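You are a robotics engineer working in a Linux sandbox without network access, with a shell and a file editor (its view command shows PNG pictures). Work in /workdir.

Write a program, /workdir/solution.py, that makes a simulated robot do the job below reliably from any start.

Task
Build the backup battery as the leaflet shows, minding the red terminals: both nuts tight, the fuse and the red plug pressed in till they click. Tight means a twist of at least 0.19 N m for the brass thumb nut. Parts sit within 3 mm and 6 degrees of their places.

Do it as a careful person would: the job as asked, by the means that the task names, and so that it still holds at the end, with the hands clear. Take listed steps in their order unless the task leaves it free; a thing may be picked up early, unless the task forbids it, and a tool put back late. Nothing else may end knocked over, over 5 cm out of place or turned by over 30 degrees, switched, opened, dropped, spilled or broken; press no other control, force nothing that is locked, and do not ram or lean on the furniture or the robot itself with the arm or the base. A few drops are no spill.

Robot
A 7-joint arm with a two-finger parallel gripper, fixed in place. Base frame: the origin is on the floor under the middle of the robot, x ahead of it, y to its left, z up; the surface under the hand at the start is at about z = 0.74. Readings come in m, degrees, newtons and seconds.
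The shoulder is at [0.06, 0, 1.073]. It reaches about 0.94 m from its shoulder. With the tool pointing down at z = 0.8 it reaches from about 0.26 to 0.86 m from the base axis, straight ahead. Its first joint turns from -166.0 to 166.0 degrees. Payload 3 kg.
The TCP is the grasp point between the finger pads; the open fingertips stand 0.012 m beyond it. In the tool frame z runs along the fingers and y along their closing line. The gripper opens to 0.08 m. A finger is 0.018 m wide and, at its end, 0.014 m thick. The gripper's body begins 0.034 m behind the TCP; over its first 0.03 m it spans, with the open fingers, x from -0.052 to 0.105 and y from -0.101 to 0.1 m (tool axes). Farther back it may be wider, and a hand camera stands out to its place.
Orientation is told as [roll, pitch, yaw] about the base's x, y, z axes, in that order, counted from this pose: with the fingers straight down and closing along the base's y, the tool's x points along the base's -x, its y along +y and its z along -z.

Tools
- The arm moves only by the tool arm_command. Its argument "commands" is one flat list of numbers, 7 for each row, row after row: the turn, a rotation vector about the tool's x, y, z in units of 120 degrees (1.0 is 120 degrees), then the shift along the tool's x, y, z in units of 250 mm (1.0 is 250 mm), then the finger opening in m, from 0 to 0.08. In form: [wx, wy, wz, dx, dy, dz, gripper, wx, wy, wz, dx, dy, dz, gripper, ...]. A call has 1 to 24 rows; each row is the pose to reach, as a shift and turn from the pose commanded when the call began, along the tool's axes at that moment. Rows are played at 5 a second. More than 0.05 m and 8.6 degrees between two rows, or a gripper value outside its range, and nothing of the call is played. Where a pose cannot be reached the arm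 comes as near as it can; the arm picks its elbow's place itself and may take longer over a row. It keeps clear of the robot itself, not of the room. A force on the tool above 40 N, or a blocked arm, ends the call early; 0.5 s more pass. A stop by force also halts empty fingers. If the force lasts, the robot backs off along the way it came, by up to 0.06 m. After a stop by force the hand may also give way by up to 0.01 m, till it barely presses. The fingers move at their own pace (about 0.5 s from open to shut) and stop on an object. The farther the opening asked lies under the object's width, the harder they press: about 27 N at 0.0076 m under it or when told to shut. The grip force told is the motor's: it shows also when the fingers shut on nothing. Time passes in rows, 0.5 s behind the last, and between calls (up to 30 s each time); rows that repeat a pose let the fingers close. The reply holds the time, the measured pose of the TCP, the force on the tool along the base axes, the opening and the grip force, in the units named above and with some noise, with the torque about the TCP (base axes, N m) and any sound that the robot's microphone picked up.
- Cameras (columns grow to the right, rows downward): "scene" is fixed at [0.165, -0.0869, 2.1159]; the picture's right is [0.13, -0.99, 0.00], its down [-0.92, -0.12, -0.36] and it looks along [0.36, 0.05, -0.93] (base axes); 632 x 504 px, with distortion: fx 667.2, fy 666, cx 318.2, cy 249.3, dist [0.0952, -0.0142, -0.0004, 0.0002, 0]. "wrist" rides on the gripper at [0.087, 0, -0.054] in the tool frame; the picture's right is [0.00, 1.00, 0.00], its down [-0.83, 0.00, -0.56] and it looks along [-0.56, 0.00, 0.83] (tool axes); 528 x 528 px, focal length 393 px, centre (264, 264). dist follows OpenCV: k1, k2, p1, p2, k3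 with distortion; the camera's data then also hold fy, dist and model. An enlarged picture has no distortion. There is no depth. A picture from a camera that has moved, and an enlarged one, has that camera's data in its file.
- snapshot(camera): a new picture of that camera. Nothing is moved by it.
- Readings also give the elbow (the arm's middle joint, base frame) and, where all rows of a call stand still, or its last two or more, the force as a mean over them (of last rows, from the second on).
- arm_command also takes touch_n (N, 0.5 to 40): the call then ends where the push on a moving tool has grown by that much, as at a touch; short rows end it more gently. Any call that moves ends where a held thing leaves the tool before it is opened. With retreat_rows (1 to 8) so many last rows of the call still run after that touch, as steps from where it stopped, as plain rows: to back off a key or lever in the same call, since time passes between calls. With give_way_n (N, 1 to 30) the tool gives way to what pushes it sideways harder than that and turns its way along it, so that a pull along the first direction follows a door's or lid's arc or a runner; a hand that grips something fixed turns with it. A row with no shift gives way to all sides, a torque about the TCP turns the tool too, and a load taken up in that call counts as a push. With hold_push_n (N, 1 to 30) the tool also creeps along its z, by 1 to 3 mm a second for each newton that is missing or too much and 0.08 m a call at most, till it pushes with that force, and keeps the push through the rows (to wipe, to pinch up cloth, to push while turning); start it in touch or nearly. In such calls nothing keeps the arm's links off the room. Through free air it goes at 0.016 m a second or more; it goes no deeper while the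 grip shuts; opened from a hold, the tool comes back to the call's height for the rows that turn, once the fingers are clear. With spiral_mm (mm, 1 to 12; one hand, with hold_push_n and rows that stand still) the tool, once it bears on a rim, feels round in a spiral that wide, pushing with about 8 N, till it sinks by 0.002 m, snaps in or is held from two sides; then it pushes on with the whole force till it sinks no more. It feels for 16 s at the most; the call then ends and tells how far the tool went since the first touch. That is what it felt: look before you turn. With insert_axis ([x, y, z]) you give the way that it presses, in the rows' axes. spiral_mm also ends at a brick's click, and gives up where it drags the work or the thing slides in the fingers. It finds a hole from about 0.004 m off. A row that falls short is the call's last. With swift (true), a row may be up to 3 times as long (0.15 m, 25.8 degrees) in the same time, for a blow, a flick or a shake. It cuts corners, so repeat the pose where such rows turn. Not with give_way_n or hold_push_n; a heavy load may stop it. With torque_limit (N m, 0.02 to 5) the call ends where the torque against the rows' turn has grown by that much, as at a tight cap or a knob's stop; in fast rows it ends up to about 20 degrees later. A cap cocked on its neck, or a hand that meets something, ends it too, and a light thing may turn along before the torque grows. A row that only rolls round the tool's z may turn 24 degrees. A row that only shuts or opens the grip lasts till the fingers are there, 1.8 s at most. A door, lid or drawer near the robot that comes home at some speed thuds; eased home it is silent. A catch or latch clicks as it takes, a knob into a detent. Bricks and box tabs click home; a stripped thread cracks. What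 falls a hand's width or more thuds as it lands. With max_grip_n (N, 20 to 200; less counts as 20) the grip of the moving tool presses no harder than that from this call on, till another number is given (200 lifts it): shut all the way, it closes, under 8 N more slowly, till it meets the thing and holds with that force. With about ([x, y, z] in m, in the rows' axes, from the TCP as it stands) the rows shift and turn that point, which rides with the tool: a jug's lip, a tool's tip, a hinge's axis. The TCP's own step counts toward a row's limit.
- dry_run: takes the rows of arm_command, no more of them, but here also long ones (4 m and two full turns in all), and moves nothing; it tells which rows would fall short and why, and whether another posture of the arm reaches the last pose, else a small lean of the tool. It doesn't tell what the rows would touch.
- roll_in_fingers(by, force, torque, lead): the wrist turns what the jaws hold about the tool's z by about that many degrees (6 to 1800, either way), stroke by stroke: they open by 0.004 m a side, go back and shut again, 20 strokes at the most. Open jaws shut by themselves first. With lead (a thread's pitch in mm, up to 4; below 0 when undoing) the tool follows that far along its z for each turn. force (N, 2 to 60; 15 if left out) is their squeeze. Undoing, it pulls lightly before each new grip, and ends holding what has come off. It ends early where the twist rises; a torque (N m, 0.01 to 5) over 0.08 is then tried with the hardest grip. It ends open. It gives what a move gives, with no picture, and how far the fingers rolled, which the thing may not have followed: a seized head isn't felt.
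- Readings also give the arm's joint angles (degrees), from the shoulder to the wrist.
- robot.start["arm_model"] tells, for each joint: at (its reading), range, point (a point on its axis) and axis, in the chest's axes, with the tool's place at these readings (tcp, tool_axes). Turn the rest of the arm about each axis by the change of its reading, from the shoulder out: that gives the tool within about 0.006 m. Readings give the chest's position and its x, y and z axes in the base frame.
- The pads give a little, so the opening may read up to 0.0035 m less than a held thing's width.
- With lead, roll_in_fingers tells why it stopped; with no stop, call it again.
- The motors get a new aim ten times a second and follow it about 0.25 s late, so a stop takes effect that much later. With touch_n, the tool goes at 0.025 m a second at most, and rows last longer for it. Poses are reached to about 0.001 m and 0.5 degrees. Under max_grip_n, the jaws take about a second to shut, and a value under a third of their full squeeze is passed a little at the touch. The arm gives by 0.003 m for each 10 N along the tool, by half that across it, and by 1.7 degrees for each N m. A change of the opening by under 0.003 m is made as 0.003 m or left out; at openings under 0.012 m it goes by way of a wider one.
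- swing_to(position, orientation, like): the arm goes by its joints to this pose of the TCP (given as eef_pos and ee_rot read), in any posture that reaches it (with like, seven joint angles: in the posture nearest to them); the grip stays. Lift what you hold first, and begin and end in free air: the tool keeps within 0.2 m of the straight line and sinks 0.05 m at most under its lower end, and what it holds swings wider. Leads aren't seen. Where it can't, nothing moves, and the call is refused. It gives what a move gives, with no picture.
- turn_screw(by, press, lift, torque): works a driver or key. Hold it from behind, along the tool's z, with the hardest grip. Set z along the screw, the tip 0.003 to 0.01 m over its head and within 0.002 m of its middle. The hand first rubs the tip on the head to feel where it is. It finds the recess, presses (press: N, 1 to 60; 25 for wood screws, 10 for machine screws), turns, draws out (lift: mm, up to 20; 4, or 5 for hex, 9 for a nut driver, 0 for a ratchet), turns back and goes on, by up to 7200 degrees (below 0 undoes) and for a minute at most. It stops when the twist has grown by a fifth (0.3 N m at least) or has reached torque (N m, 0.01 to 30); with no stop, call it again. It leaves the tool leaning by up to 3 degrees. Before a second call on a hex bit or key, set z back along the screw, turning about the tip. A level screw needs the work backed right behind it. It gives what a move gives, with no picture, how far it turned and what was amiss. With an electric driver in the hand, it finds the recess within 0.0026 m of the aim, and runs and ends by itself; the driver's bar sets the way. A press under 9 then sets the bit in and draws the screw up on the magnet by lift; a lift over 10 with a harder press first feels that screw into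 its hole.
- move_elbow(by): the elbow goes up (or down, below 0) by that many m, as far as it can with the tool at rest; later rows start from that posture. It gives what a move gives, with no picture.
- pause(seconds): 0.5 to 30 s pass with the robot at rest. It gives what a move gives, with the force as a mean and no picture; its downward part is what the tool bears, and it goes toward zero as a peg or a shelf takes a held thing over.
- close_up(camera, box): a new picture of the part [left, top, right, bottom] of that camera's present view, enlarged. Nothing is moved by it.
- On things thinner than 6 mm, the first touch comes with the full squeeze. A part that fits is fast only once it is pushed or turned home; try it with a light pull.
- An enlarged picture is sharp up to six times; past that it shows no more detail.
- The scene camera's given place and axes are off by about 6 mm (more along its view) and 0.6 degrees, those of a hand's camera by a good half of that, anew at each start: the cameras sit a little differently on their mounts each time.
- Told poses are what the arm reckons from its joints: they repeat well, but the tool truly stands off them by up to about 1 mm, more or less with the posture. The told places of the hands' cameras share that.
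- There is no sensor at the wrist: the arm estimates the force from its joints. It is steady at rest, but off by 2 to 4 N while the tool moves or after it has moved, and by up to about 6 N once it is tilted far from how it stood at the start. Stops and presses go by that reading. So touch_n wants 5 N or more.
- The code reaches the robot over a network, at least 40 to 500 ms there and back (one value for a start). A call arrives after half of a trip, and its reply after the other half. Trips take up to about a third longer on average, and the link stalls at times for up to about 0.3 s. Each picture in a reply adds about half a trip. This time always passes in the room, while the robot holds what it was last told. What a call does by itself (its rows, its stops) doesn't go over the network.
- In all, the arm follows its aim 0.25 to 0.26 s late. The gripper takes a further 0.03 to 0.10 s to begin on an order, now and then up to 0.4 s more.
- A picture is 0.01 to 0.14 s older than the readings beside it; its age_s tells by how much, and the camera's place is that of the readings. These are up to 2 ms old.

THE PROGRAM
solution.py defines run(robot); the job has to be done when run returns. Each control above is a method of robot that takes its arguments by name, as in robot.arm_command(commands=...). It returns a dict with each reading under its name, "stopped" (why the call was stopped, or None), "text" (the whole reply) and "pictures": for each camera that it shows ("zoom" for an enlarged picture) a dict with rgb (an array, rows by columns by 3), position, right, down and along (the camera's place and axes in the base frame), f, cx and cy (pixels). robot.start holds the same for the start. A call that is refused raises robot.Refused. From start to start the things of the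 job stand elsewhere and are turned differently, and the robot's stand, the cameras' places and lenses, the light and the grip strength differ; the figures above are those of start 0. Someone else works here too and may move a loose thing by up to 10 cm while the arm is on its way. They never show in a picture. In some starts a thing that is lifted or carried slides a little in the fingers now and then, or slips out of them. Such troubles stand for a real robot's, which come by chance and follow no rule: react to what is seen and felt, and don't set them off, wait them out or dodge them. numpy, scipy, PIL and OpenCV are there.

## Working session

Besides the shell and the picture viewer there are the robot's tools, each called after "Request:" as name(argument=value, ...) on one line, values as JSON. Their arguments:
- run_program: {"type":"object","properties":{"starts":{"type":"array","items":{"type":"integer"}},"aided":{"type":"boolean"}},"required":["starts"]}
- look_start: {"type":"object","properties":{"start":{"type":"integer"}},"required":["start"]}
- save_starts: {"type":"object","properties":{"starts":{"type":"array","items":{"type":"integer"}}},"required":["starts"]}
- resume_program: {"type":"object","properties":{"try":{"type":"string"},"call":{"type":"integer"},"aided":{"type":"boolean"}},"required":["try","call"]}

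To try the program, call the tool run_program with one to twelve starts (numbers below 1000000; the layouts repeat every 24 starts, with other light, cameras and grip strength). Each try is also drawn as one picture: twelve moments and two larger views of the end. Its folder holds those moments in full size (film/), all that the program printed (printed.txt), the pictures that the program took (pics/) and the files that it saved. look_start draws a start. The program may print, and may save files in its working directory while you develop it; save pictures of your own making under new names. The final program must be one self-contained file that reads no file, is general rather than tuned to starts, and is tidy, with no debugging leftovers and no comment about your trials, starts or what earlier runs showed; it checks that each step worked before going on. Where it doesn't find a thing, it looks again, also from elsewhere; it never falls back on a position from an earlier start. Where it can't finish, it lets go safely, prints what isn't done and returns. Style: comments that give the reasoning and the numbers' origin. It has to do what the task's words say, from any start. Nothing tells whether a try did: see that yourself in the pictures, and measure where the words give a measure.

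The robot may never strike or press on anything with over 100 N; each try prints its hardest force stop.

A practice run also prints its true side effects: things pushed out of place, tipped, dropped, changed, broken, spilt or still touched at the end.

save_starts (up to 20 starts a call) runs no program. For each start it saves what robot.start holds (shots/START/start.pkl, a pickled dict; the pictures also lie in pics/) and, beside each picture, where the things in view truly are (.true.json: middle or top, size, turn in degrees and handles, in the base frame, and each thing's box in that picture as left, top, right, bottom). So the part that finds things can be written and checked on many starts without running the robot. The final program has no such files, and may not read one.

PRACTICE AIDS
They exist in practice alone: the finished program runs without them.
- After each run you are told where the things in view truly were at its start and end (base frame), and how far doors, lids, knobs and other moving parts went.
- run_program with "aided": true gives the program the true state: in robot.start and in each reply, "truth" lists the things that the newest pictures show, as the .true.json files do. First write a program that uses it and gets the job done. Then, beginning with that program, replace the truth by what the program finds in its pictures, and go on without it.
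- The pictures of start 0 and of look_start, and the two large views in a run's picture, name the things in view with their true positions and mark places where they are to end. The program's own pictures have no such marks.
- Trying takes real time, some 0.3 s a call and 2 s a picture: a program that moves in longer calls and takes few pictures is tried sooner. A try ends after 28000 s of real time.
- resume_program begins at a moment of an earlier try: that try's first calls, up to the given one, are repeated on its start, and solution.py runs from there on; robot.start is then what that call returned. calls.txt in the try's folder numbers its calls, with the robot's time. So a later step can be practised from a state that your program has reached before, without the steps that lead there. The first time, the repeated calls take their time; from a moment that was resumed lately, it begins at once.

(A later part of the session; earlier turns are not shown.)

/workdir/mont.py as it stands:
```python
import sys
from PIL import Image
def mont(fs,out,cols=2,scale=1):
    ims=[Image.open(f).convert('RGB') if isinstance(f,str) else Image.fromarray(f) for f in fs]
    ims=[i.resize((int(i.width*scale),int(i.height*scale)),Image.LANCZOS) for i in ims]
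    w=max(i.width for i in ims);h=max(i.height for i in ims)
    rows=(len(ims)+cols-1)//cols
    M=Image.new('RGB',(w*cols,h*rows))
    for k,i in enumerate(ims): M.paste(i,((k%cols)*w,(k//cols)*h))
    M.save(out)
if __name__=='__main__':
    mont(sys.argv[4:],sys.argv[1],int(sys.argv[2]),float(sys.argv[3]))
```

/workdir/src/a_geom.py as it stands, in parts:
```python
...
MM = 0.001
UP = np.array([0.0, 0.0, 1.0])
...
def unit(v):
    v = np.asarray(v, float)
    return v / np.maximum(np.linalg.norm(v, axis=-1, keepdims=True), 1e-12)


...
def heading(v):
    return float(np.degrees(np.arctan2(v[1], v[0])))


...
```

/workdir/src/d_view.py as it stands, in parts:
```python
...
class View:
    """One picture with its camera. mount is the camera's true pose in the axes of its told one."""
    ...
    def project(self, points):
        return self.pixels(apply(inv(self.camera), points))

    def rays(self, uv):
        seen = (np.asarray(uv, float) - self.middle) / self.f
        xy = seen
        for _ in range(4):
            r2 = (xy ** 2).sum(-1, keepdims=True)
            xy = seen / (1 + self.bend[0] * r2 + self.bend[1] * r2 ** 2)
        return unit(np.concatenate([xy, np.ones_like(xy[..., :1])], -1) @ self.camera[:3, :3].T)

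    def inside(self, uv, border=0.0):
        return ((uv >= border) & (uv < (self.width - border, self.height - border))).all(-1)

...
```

```bash
cd /workdir; cat exp/fitdims.py; cat exp/fitcol.py; python3 -c "
import pickle
v,t=pickle.load(open('tmp/survey_31.pkl','rb'))
print(len(v), v[0].keys(), v[0]['pic'].keys())
for x in t: print(x)
"
```

```text
for f in 'a_geom c_shape d_view'.split(): exec(open(f'/workdir/src/{f}.py').read())
exec(open('/workdir/exp/dims.py').read())
import pickle,sys,os,copy
sys.path.insert(0,'/workdir')
from mont import mont
MOUNT=np.eye(4)
def draw(view,items,others=(),crop=None):
    im=view.rgb.copy()
    for sh,T in items:
        o=Outline(sh,T,view,.001,others,count=2500)
        for u in o.uv: 
            im[int(u[1]),int(u[0])]=(0,255,0) if sh.colours[0]!='green' else (255,0,255)
    return im
def bundle(objs,P,free,spreads,cam=True,verbose=True):
    """objs: dicts name,T,views,flat ; free: {name:[params]}"""
    keys=[(n,k) for n in free for k in free[n]]
    for sp in spreads:
        sh={n:build(n,P[n]) for n in set(o['name'] for o in objs)}
        dsh={}
        for n,k in keys:
            p=dict(P[n]);p[k]+=.05;dsh[n,k]=build(n,p)
        N=6+6*len(objs)+len(keys);H=np.zeros((N,N));b=np.zeros(N);stats=[]
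        for i,o in enumerate(objs):
            S=sh[o['name']];T=o['T'];ws=[];rs=[]
            others=[(sh[q['name']],q['T']) for q in objs if q is not o and q.get('world',0)==o.get('world',0) and not q.get('ghost')]
            for v in o['views']:
                ol=Outline(S,T,v,3*sp*MM,others,count=700)
                if not len(ol.uv): continue
                C=inv(v.camera);loc=apply(C@T,ol.points)
                r,w=ol.match(np.zeros(len(loc)),sp*MM)
                J=np.zeros((len(r),N))
                for j in range(6):
                    e=np.zeros(6);e[j]=1e-5
                    J[:,j]=ol.moved(apply(inv(nudge(e)),loc))/1e-5
                    J[:,6+6*i+j]=ol.moved(apply(C@T@nudge(e),ol.points))/1e-5
                for j,(n,k) in enumerate(keys):
                    if n==o['name']: J[:,6+6*len(objs)+j]=ol.moved(apply(C@T,dsh[n,k].edge_points(ol.edge,ol.share)))/.05e-3
                H+=J.T@(J*w[:,None]);b+=J.T@(w*r);ws.append(w);rs.append(r)
            ws=np.concatenate(ws);rs=np.concatenate(rs);stats.append(f"{o['name']}:{ws.mean():.2f}/{np.sqrt((ws*rs**2).sum()/ws.sum())*1e3:.2f}")
        d=np.r_[[1e-3]*3,[.1]*3,np.tile([1e-4]*3+[.1]*3,len(objs)),[2.]*len(keys)]
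        if not cam: d[:6]=1e9
        for i,o in enumerate(objs):
            if o.get('flat'): d[6+6*i:8+6*i]=1e6
            if o.get('flat')==2: d[11+6*i]=1e9
            if o['name']=='nut': d[8+6*i]=1e6
            if o.get('fixed'): d[6+6*i:12+6*i]=1e9
        x=np.linalg.solve(H+np.diag(d),b)
        MOUNT[:]=MOUNT@nudge(x[:6])
        for i,o in enumerate(objs): o['T']=o['T']@nudge(x[6+6*i:12+6*i])
        for j,(n,k) in enumerate(keys): P[n][k]+=x[6+6*len(objs)+j]*1e3
    if verbose:
        print(' '.join(stats));print('mount',np.degrees(rotvec_of(MOUNT[:3,:3])).round(2),(MOUNT[:3,3]*1e3).round(2))
        for n in free: print(n,' '.join(f'{k}={v:.2f}' for k,v in P[n].items()))
def at(name,P,c,R): 
    return pose(R,np.array(c)-R@build(name,P[name]).centre)
import pickle,numpy as np,sys
data=pickle.load(open(sys.argv[1],'rb'))
share=dict(table=.6,shadow=.12,floor=.05,wood=.06,grey=.04,black=.02,blue=.02,green=.01,white=.005,silver=.005,steel=.005,red=.004,yellow=.004,orange=.003,copper=.003,brass=.003)
lines=[]
for k in share:
    px=data[k];q=np.log(px+.05);X=np.stack([q[:,0]-q[:,1],q[:,2]-q[:,1],np.log(px.max(1)+.05)],1)
    m=np.median(X,0);C=np.cov(X.T)
    for i in range(30):
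        d=((X-m)@np.linalg.inv(C)*(X-m)).sum(1);w=(3+3)/(3+d);m=w@X/w.sum();C=((X-m).T*w)@(X-m)/len(X)
    C=C*1.3+np.diag([.015,.015,.06])**2
    s=np.sqrt(np.diag(C));R=C/s/s[:,None]
    f=lambda a,n=2:'('+', '.join(f'{x:.{n}f}'.replace('-0.00','0.00') if abs(x)<.005 else f'{x:.{n}f}' for x in a)+')'
    lines.append(f'    "{k}": ({share[k]}, {f(m)}, {f(s,3)}, {f([R[0,1],R[0,2],R[1,2]])}),')
open('/workdir/src/f0_colours.py','w').write('''
# ---------------------------------------------------------------- colours
# Each surface as a heavy-tailed cloud in (log red/green, log blue/green, log brightness), with the
# table top as white. Per surface: its share of a picture, then the cloud's middle, spreads and
# correlations, measured on pictures of the parts in light and shade.

SURFACES = {
'''+'\n'.join(lines)+'\n}\n')
print('\n'.join(lines))
12 dict_keys(['name', 'pic', 'T', 'q']) dict_keys(['position', 'right', 'down', 'along', 'f', 'cx', 'cy', 'age_s', 'rgb'])
{'name': 'battery frame', 'centre': [0.633, -0.004, 0.821], 'size': [0.19, 0.1, 0.163], 'yaw': -93.0, 'tilt': 0, 'foot_top_z': [0.74, 0.903]}
{'name': 'blue battery cell', 'centre': [0.744, 0.072, 0.79], 'size': [0.027, 0.056, 0.101], 'yaw': 30.0, 'tilt': 0, 'foot_top_z': [0.74, 0.841]}
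{'name': 'blue battery cell', 'centre': [0.446, 0.01, 0.79], 'size': [0.027, 0.056, 0.101], 'yaw': -155.0, 'tilt': 0, 'foot_top_z': [0.74, 0.841]}
{'name': 'blue battery cell', 'centre': [0.476, 0.112, 0.79], 'size': [0.027, 0.056, 0.101], 'yaw': -93.0, 'tilt': 0, 'foot_top_z': [0.74, 0.841]}
{'name': 'green cell divider', 'centre': [0.716, 0.28, 0.796], 'size': [0.003, 0.055, 0.1], 'yaw': -104.0, 'tilt': 1, 'foot_top_z': [0.746, 0.846]}
{'name': 'orange cell link', 'centre': [0.567, -0.337, 0.753], 'size': [0.045, 0.014, 0.026], 'yaw': -54.0, 'tilt': 0, 'foot_top_z': [0.74, 0.766]}
{'name': 'green cell divider', 'centre': [0.706, 0.239, 0.796], 'size': [0.003, 0.055, 0.1], 'yaw': -104.0, 'tilt': 1, 'foot_top_z': [0.746, 0.846]}
{'name': 'orange cell link', 'centre': [0.505, 0.048, 0.753], 'size': [0.045, 0.014, 0.026], 'yaw': 56.0, 'tilt': 0, 'foot_top_z': [0.74, 0.766]}
{'name': 'green cell divider', 'centre': [0.697, 0.202, 0.796], 'size': [0.003, 0.055, 0.1], 'yaw': -104.0, 'tilt': 1, 'foot_top_z': [0.746, 0.846]}
{'name': 'orange cell link', 'centre': [0.522, -0.212, 0.75], 'size': [0.045, 0.014, 0.026], 'yaw': -52.0, 'tilt': 99, 'foot_top_z': [0.737, 0.763]}
{'name': 'black battery lid', 'centre': [0.801, -0.255, 0.768], 'size': [0.172, 0.07, 0.066], 'yaw': -175.0, 'tilt': 27, 'foot_top_z': [0.719, 0.818]}
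{'name': 'brass thumb nut', 'centre': [0.431, -0.161, 0.748], 'size': [0.025, 0.025, 0.017], 'yaw': -38.0, 'tilt': 0, 'foot_top_z': [0.74, 0.757]}
{'name': 'brass thumb nut', 'centre': [0.516, -0.007, 0.748], 'size': [0.025, 0.025, 0.017], 'yaw': -89.0, 'tilt': 0, 'foot_top_z': [0.74, 0.757]}
{'name': 'yellow fuse', 'centre': [0.722, -0.094, 0.744], 'size': [0.009, 0.029, 0.032], 'yaw': -107.0, 'tilt': 90, 'foot_top_z': [0.74, 0.749]}
{'name': 'red isolator plug', 'centre': [0.493, -0.078, 0.749], 'size': [0.02, 0.03, 0.038], 'yaw': -65.0, 'tilt': 108, 'foot_top_z': [0.733, 0.764]}
{'name': 'link board', 'centre': [0.535, -0.167, 0.747], 'size': [0.06, 0.12, 0.014], 'yaw': -83.0, 'tilt': 0, 'foot_top_z': [0.74, 0.754]}
```

```bash
cd /workdir; python3 -c "
import pickle,sys
from mont import mont
v,t=pickle.load(open('tmp/survey_31.pkl','rb'))
mont([x['pic']['rgb'] for x in v],'tmp/a.png',4,0.8)
"; python3 -c "
import pickle
s=pickle.load(open('/workdir/shots/0/start.pkl','rb'))
print(s.keys()); print(s['text'])
"; which gcc cc g++; python3 -c "import numpy, scipy, cv2, sys; print(numpy.__version__, scipy.__version__, cv2.__version__, sys.version)"
```

```text
dict_keys(['stopped', 'text', 't', 'eef_pos', 'ee_rot', 'wrist_force', 'torque', 'opening', 'grip_force', 'joint angles', 'elbow', 'chest position', 'chest axes', 'pictures', 'arm_model'])
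t: 0.0
eef_pos: [0.414, -0.1812, 1.0258]
ee_rot: [0.0, 0.0, 0.0]
wrist_force: [0.0, 0.0, 0.0]
torque: [0.0, 0.0, 0.0]
opening: 0.08
grip_force: 0.0
joint angles: [-6.9, -24.4, -19.9, 149.5, -10.0, 54.0, -19.2]
elbow: [-0.0029, -0.021, 1.3929]
chest position: [-0.0002, -0.0001, 1.073]
chest axes: [[1.0, 0.0, 0.0], [0.0, 1.0, 0.0], [0.0, 0.0, 1.0]]
2.3.5 1.16.1 4.12.0 3.13.15 (main, Aug  5 2026, 12:25:43) [GCC 15.3.0]which: no gcc in (/usr/local/sbin:/usr/local/bin:/usr/sbin:/usr/bin:/sbin:/bin)
which: no cc in (/usr/local/sbin:/usr/local/bin:/usr/sbin:/usr/bin:/sbin:/bin)
which: no g++ in (/usr/local/sbin:/usr/local/bin:/usr/sbin:/usr/bin:/sbin:/bin)
```

View /workdir/tmp/a.png

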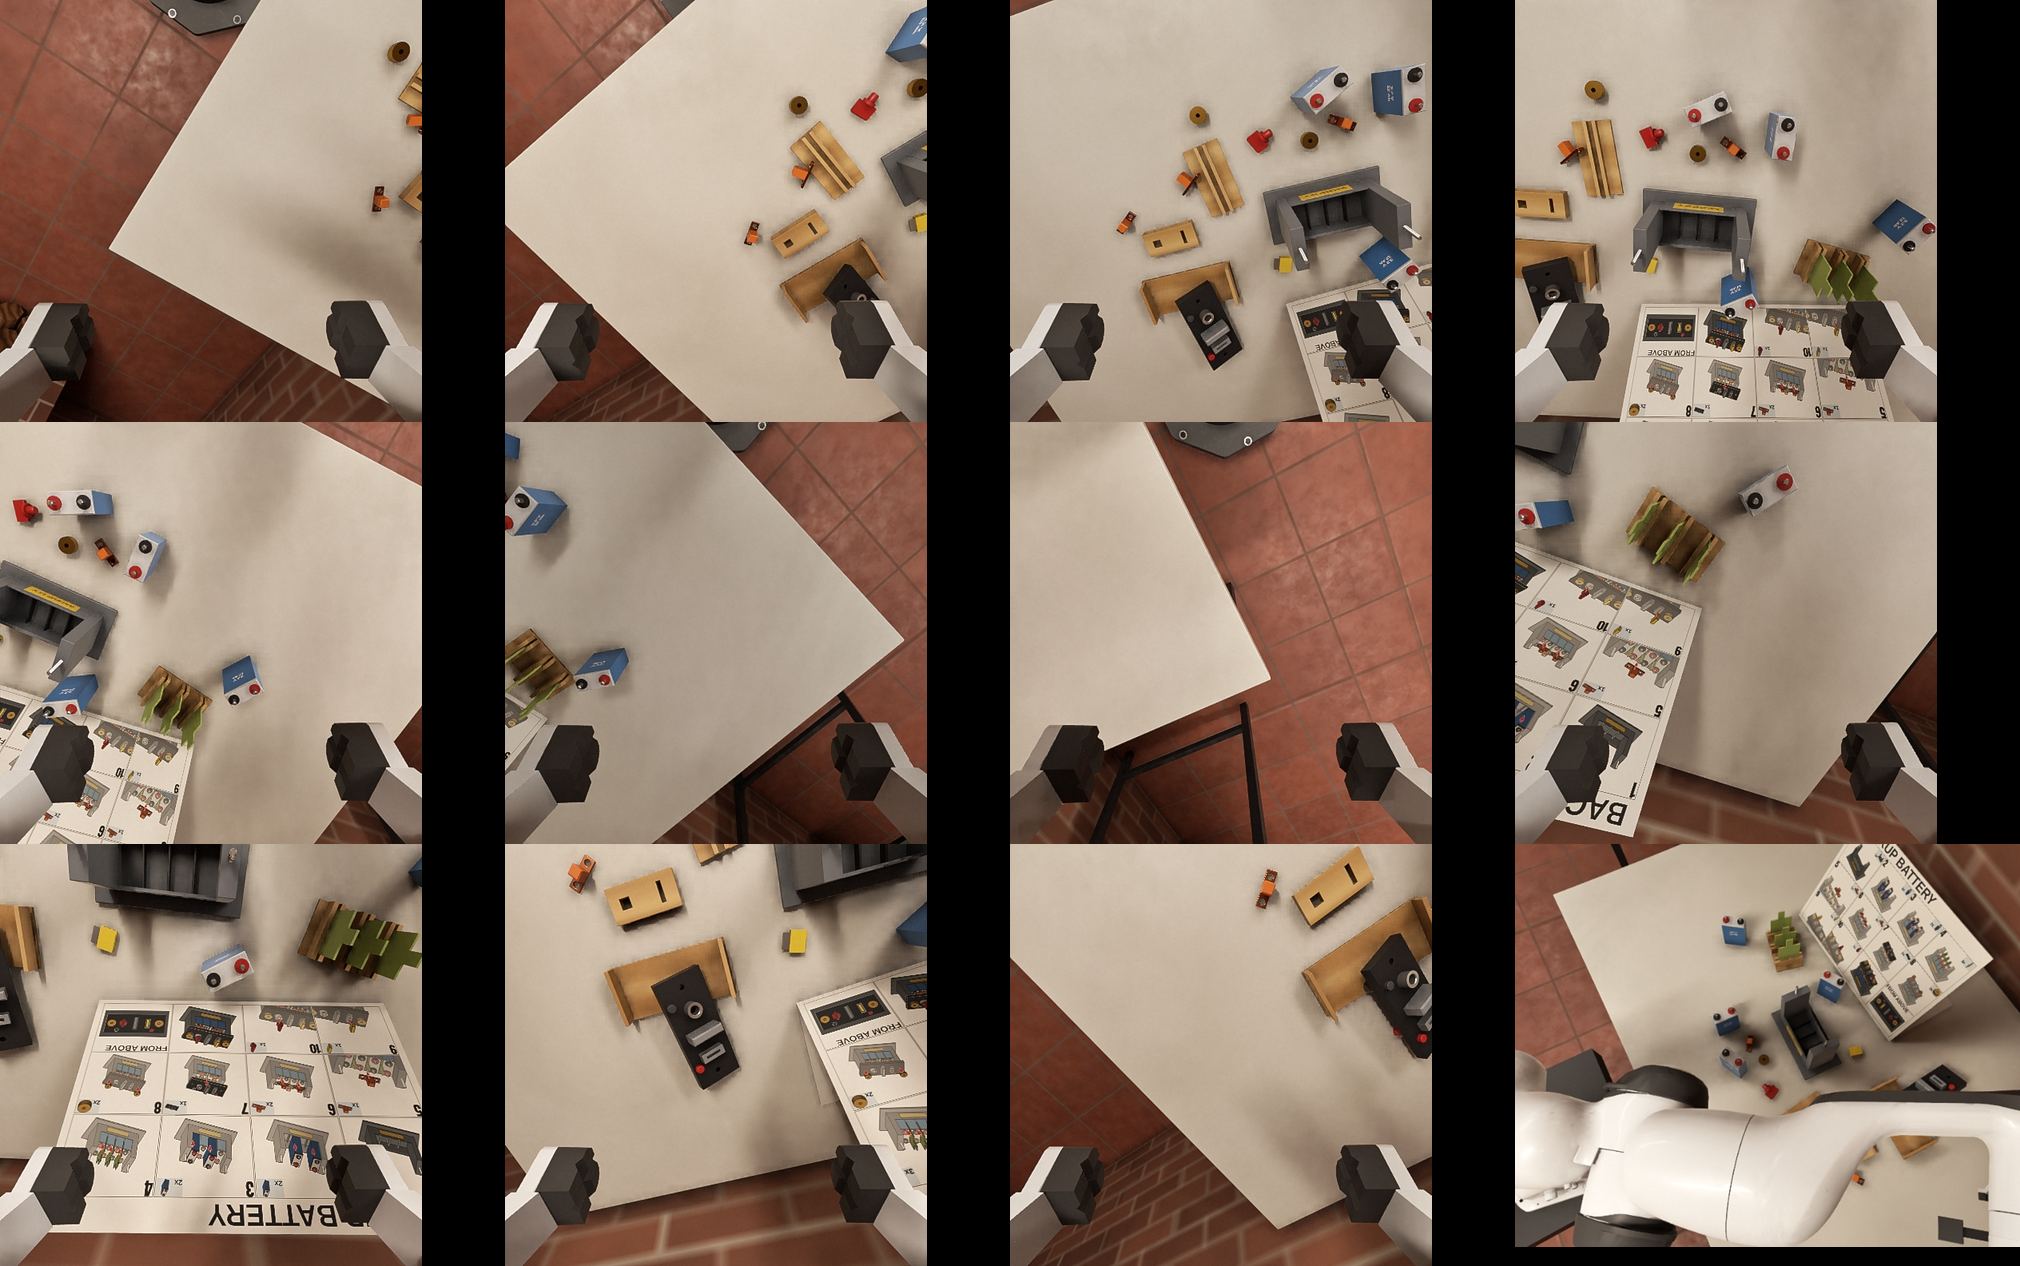

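```bash
cd /workdir; cat > exp/load.py <<'EOF'
import glob,pickle,sys,os,time
sys.path.insert(0,'/workdir')
from mont import mont
def source(): return ''.join(open(f).read() for f in sorted(glob.glob('/workdir/src/*.py')))
for _f in sorted(glob.glob('/workdir/src/*.py')): exec(compile(open(_f).read(),_f,'exec'))
np.set_printoptions(precision=3,suppress=True,linewidth=160)
EOF
cat > tmp/t.py <<'EOF'
exec(open('/workdir/exp/load.py').read())
import itertools
def landmarks(views):
    sift=cv2.SIFT_create(1500)
    feats=[]
    for v in views:
        k,d=sift.detectAndCompute(cv2.cvtColor(v.rgb,cv2.COLOR_RGB2GRAY),None)
        feats.append((v.rays(np.array([p.pt for p in k]).reshape(-1,2)+0.5),d))
    out=[]
    for (a,(ra,da)),(b,(rb,db)) in itertools.combinations(zip(views,feats),2):
        if len(ra)<2 or len(rb)<2: continue
        m=np.array([(p.queryIdx,p.trainIdx) for p,s in cv2.BFMatcher().knnMatch(da,db,k=2) if p.distance<0.8*s.distance]).reshape(-1,2).astype(int)
        u,w=ra[m[:,0]],rb[m[:,1]];n=np.cross(u,w);n2=(n**2).sum(1);base=b.eye-a.eye
        s=(np.cross(base,w)*n).sum(1)/n2;t=(np.cross(base,u)*n).sum(1)/n2
        pa,pb=a.eye+u*s[:,None],b.eye+w*t[:,None]
        ok=(s>.1)&(t>.1)&(n2>.02)&(np.linalg.norm(pa-pb,axis=1)<.006)
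        out.append((pa+pb)[ok]/2)
    return np.concatenate(out)
for S in (0,1,27,6,31,8,35):
    vs,truth=pickle.load(open(f'tmp/survey_{S}.pkl','rb'))
    M=np.eye(4);views=[View(v['pic'],M) for v in vs[:-1]]
    t=time.time();P=landmarks(views)
    P=P[(P[:,2]>.76)&(P[:,2]<1.1)]
    rng=np.random.default_rng(0);tri=P[rng.integers(len(P),size=(600,3))]
    n=unit(np.cross(tri[:,1]-tri[:,0],tri[:,2]-tri[:,0]));n*=np.sign(n[:,2:])
    inl=(np.abs(P@n.T-(tri[:,0]*n).sum(1))<.005)&(n[:,2]>.15)&(n[:,2]<.85)
    Q=P[inl[:,inl.sum(0).argmax()]];c=Q.mean(0);n=np.linalg.svd(Q-c,full_matrices=False)[2][2];n*=np.sign(n[2])
    ex=unit(np.cross(UP,n));ey=np.cross(n,ex);foot=c-ey*(c[2]-.74)/ey[2]
    L=(Q-foot)@np.array([ex,ey]).T
    print(S,len(views),len(P),len(Q),'lean',np.degrees(np.arcsin(n[2])).round(1),'head',round(heading(n)),'foot',foot,'x',np.percentile(L[:,0],[0,1,99,100]),'y',np.percentile(L[:,1],[0,1,99,100]),round(time.time()-t,1))
    pickle.dump((foot,ex,ey,n),open(f'tmp/leaf_{S}.pkl','wb'))
EOF
python3 tmp/t.py
```

```text
0 12 222 156 lean 30.5 head 173 foot [0.821 0.196 0.74 ] x [-0.231 -0.228  0.149  0.152] y [0.023 0.034 0.18  0.186] 0.6
1 12 307 208 lean 29.9 head -160 foot [0.833 0.491 0.74 ] x [-0.195 -0.191  0.178  0.179] y [0.024 0.025 0.236 0.24 ] 0.6
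27 11 127 36 lean 29.5 head -128 foot [0.406 0.731 0.74 ] x [-0.097 -0.087  0.195  0.199] y [0.031 0.032 0.173 0.173] 0.6
6 10 178 38 lean 30.5 head -134 foot [0.531 0.763 0.74 ] x [-0.197 -0.197  0.167  0.168] y [0.024 0.024 0.128 0.128] 0.5
31 11 372 310 lean 30.0 head -177 foot [0.797 0.12  0.74 ] x [-0.182 -0.167  0.208  0.21 ] y [0.023 0.025 0.209 0.228] 0.6
8 10 83 26 lean 29.1 head -130 foot [0.53  0.817 0.74 ] x [-0.164 -0.163  0.202  0.205] y [0.026 0.027 0.087 0.088] 0.5
35 11 263 184 lean 30.4 head -177 foot [0.836 0.262 0.74 ] x [-0.153 -0.153  0.228  0.231] y [0.021 0.024 0.159 0.185] 0.6
```

```bash
cd /workdir; cat > tmp/t.py <<'EOF'
exec(open('/workdir/exp/load.py').read())
ims=[]
for S in (0,1,27,6,31,8):
    vs,truth=pickle.load(open(f'tmp/survey_{S}.pkl','rb'))
    M=np.eye(4);views=[View(v['pic'],M) for v in vs]
    foot,ex,ey,n=pickle.load(open(f'tmp/leaf_{S}.pkl','rb'))
    X,Y=np.meshgrid(np.arange(-300,300)*MM,np.arange(380,-20,-1)*MM)
    Pw=foot+X[...,None]*ex+Y[...,None]*ey
    best=max(views[:-1],key=lambda v:(v.inside(v.project(Pw[::10,::10]))&(v.project(Pw[::10,::10])[...,1]<400)).sum()/np.linalg.norm(v.eye-foot)**.5)
    uv=(best.project(Pw)-.5).astype(np.float32)
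    im=cv2.remap(best.rgb,uv[...,0],uv[...,1],cv2.INTER_CUBIC)
    for k in range(0,600,100): im[-10:,k]=(0,255,0)
    for k in range(380,0,-100): im[k,:10]=(0,255,0)
    ims.append(im)
mont(ims,'tmp/a.png',3,1)
EOF
python3 tmp/t.py
```

```text
(no output)
```

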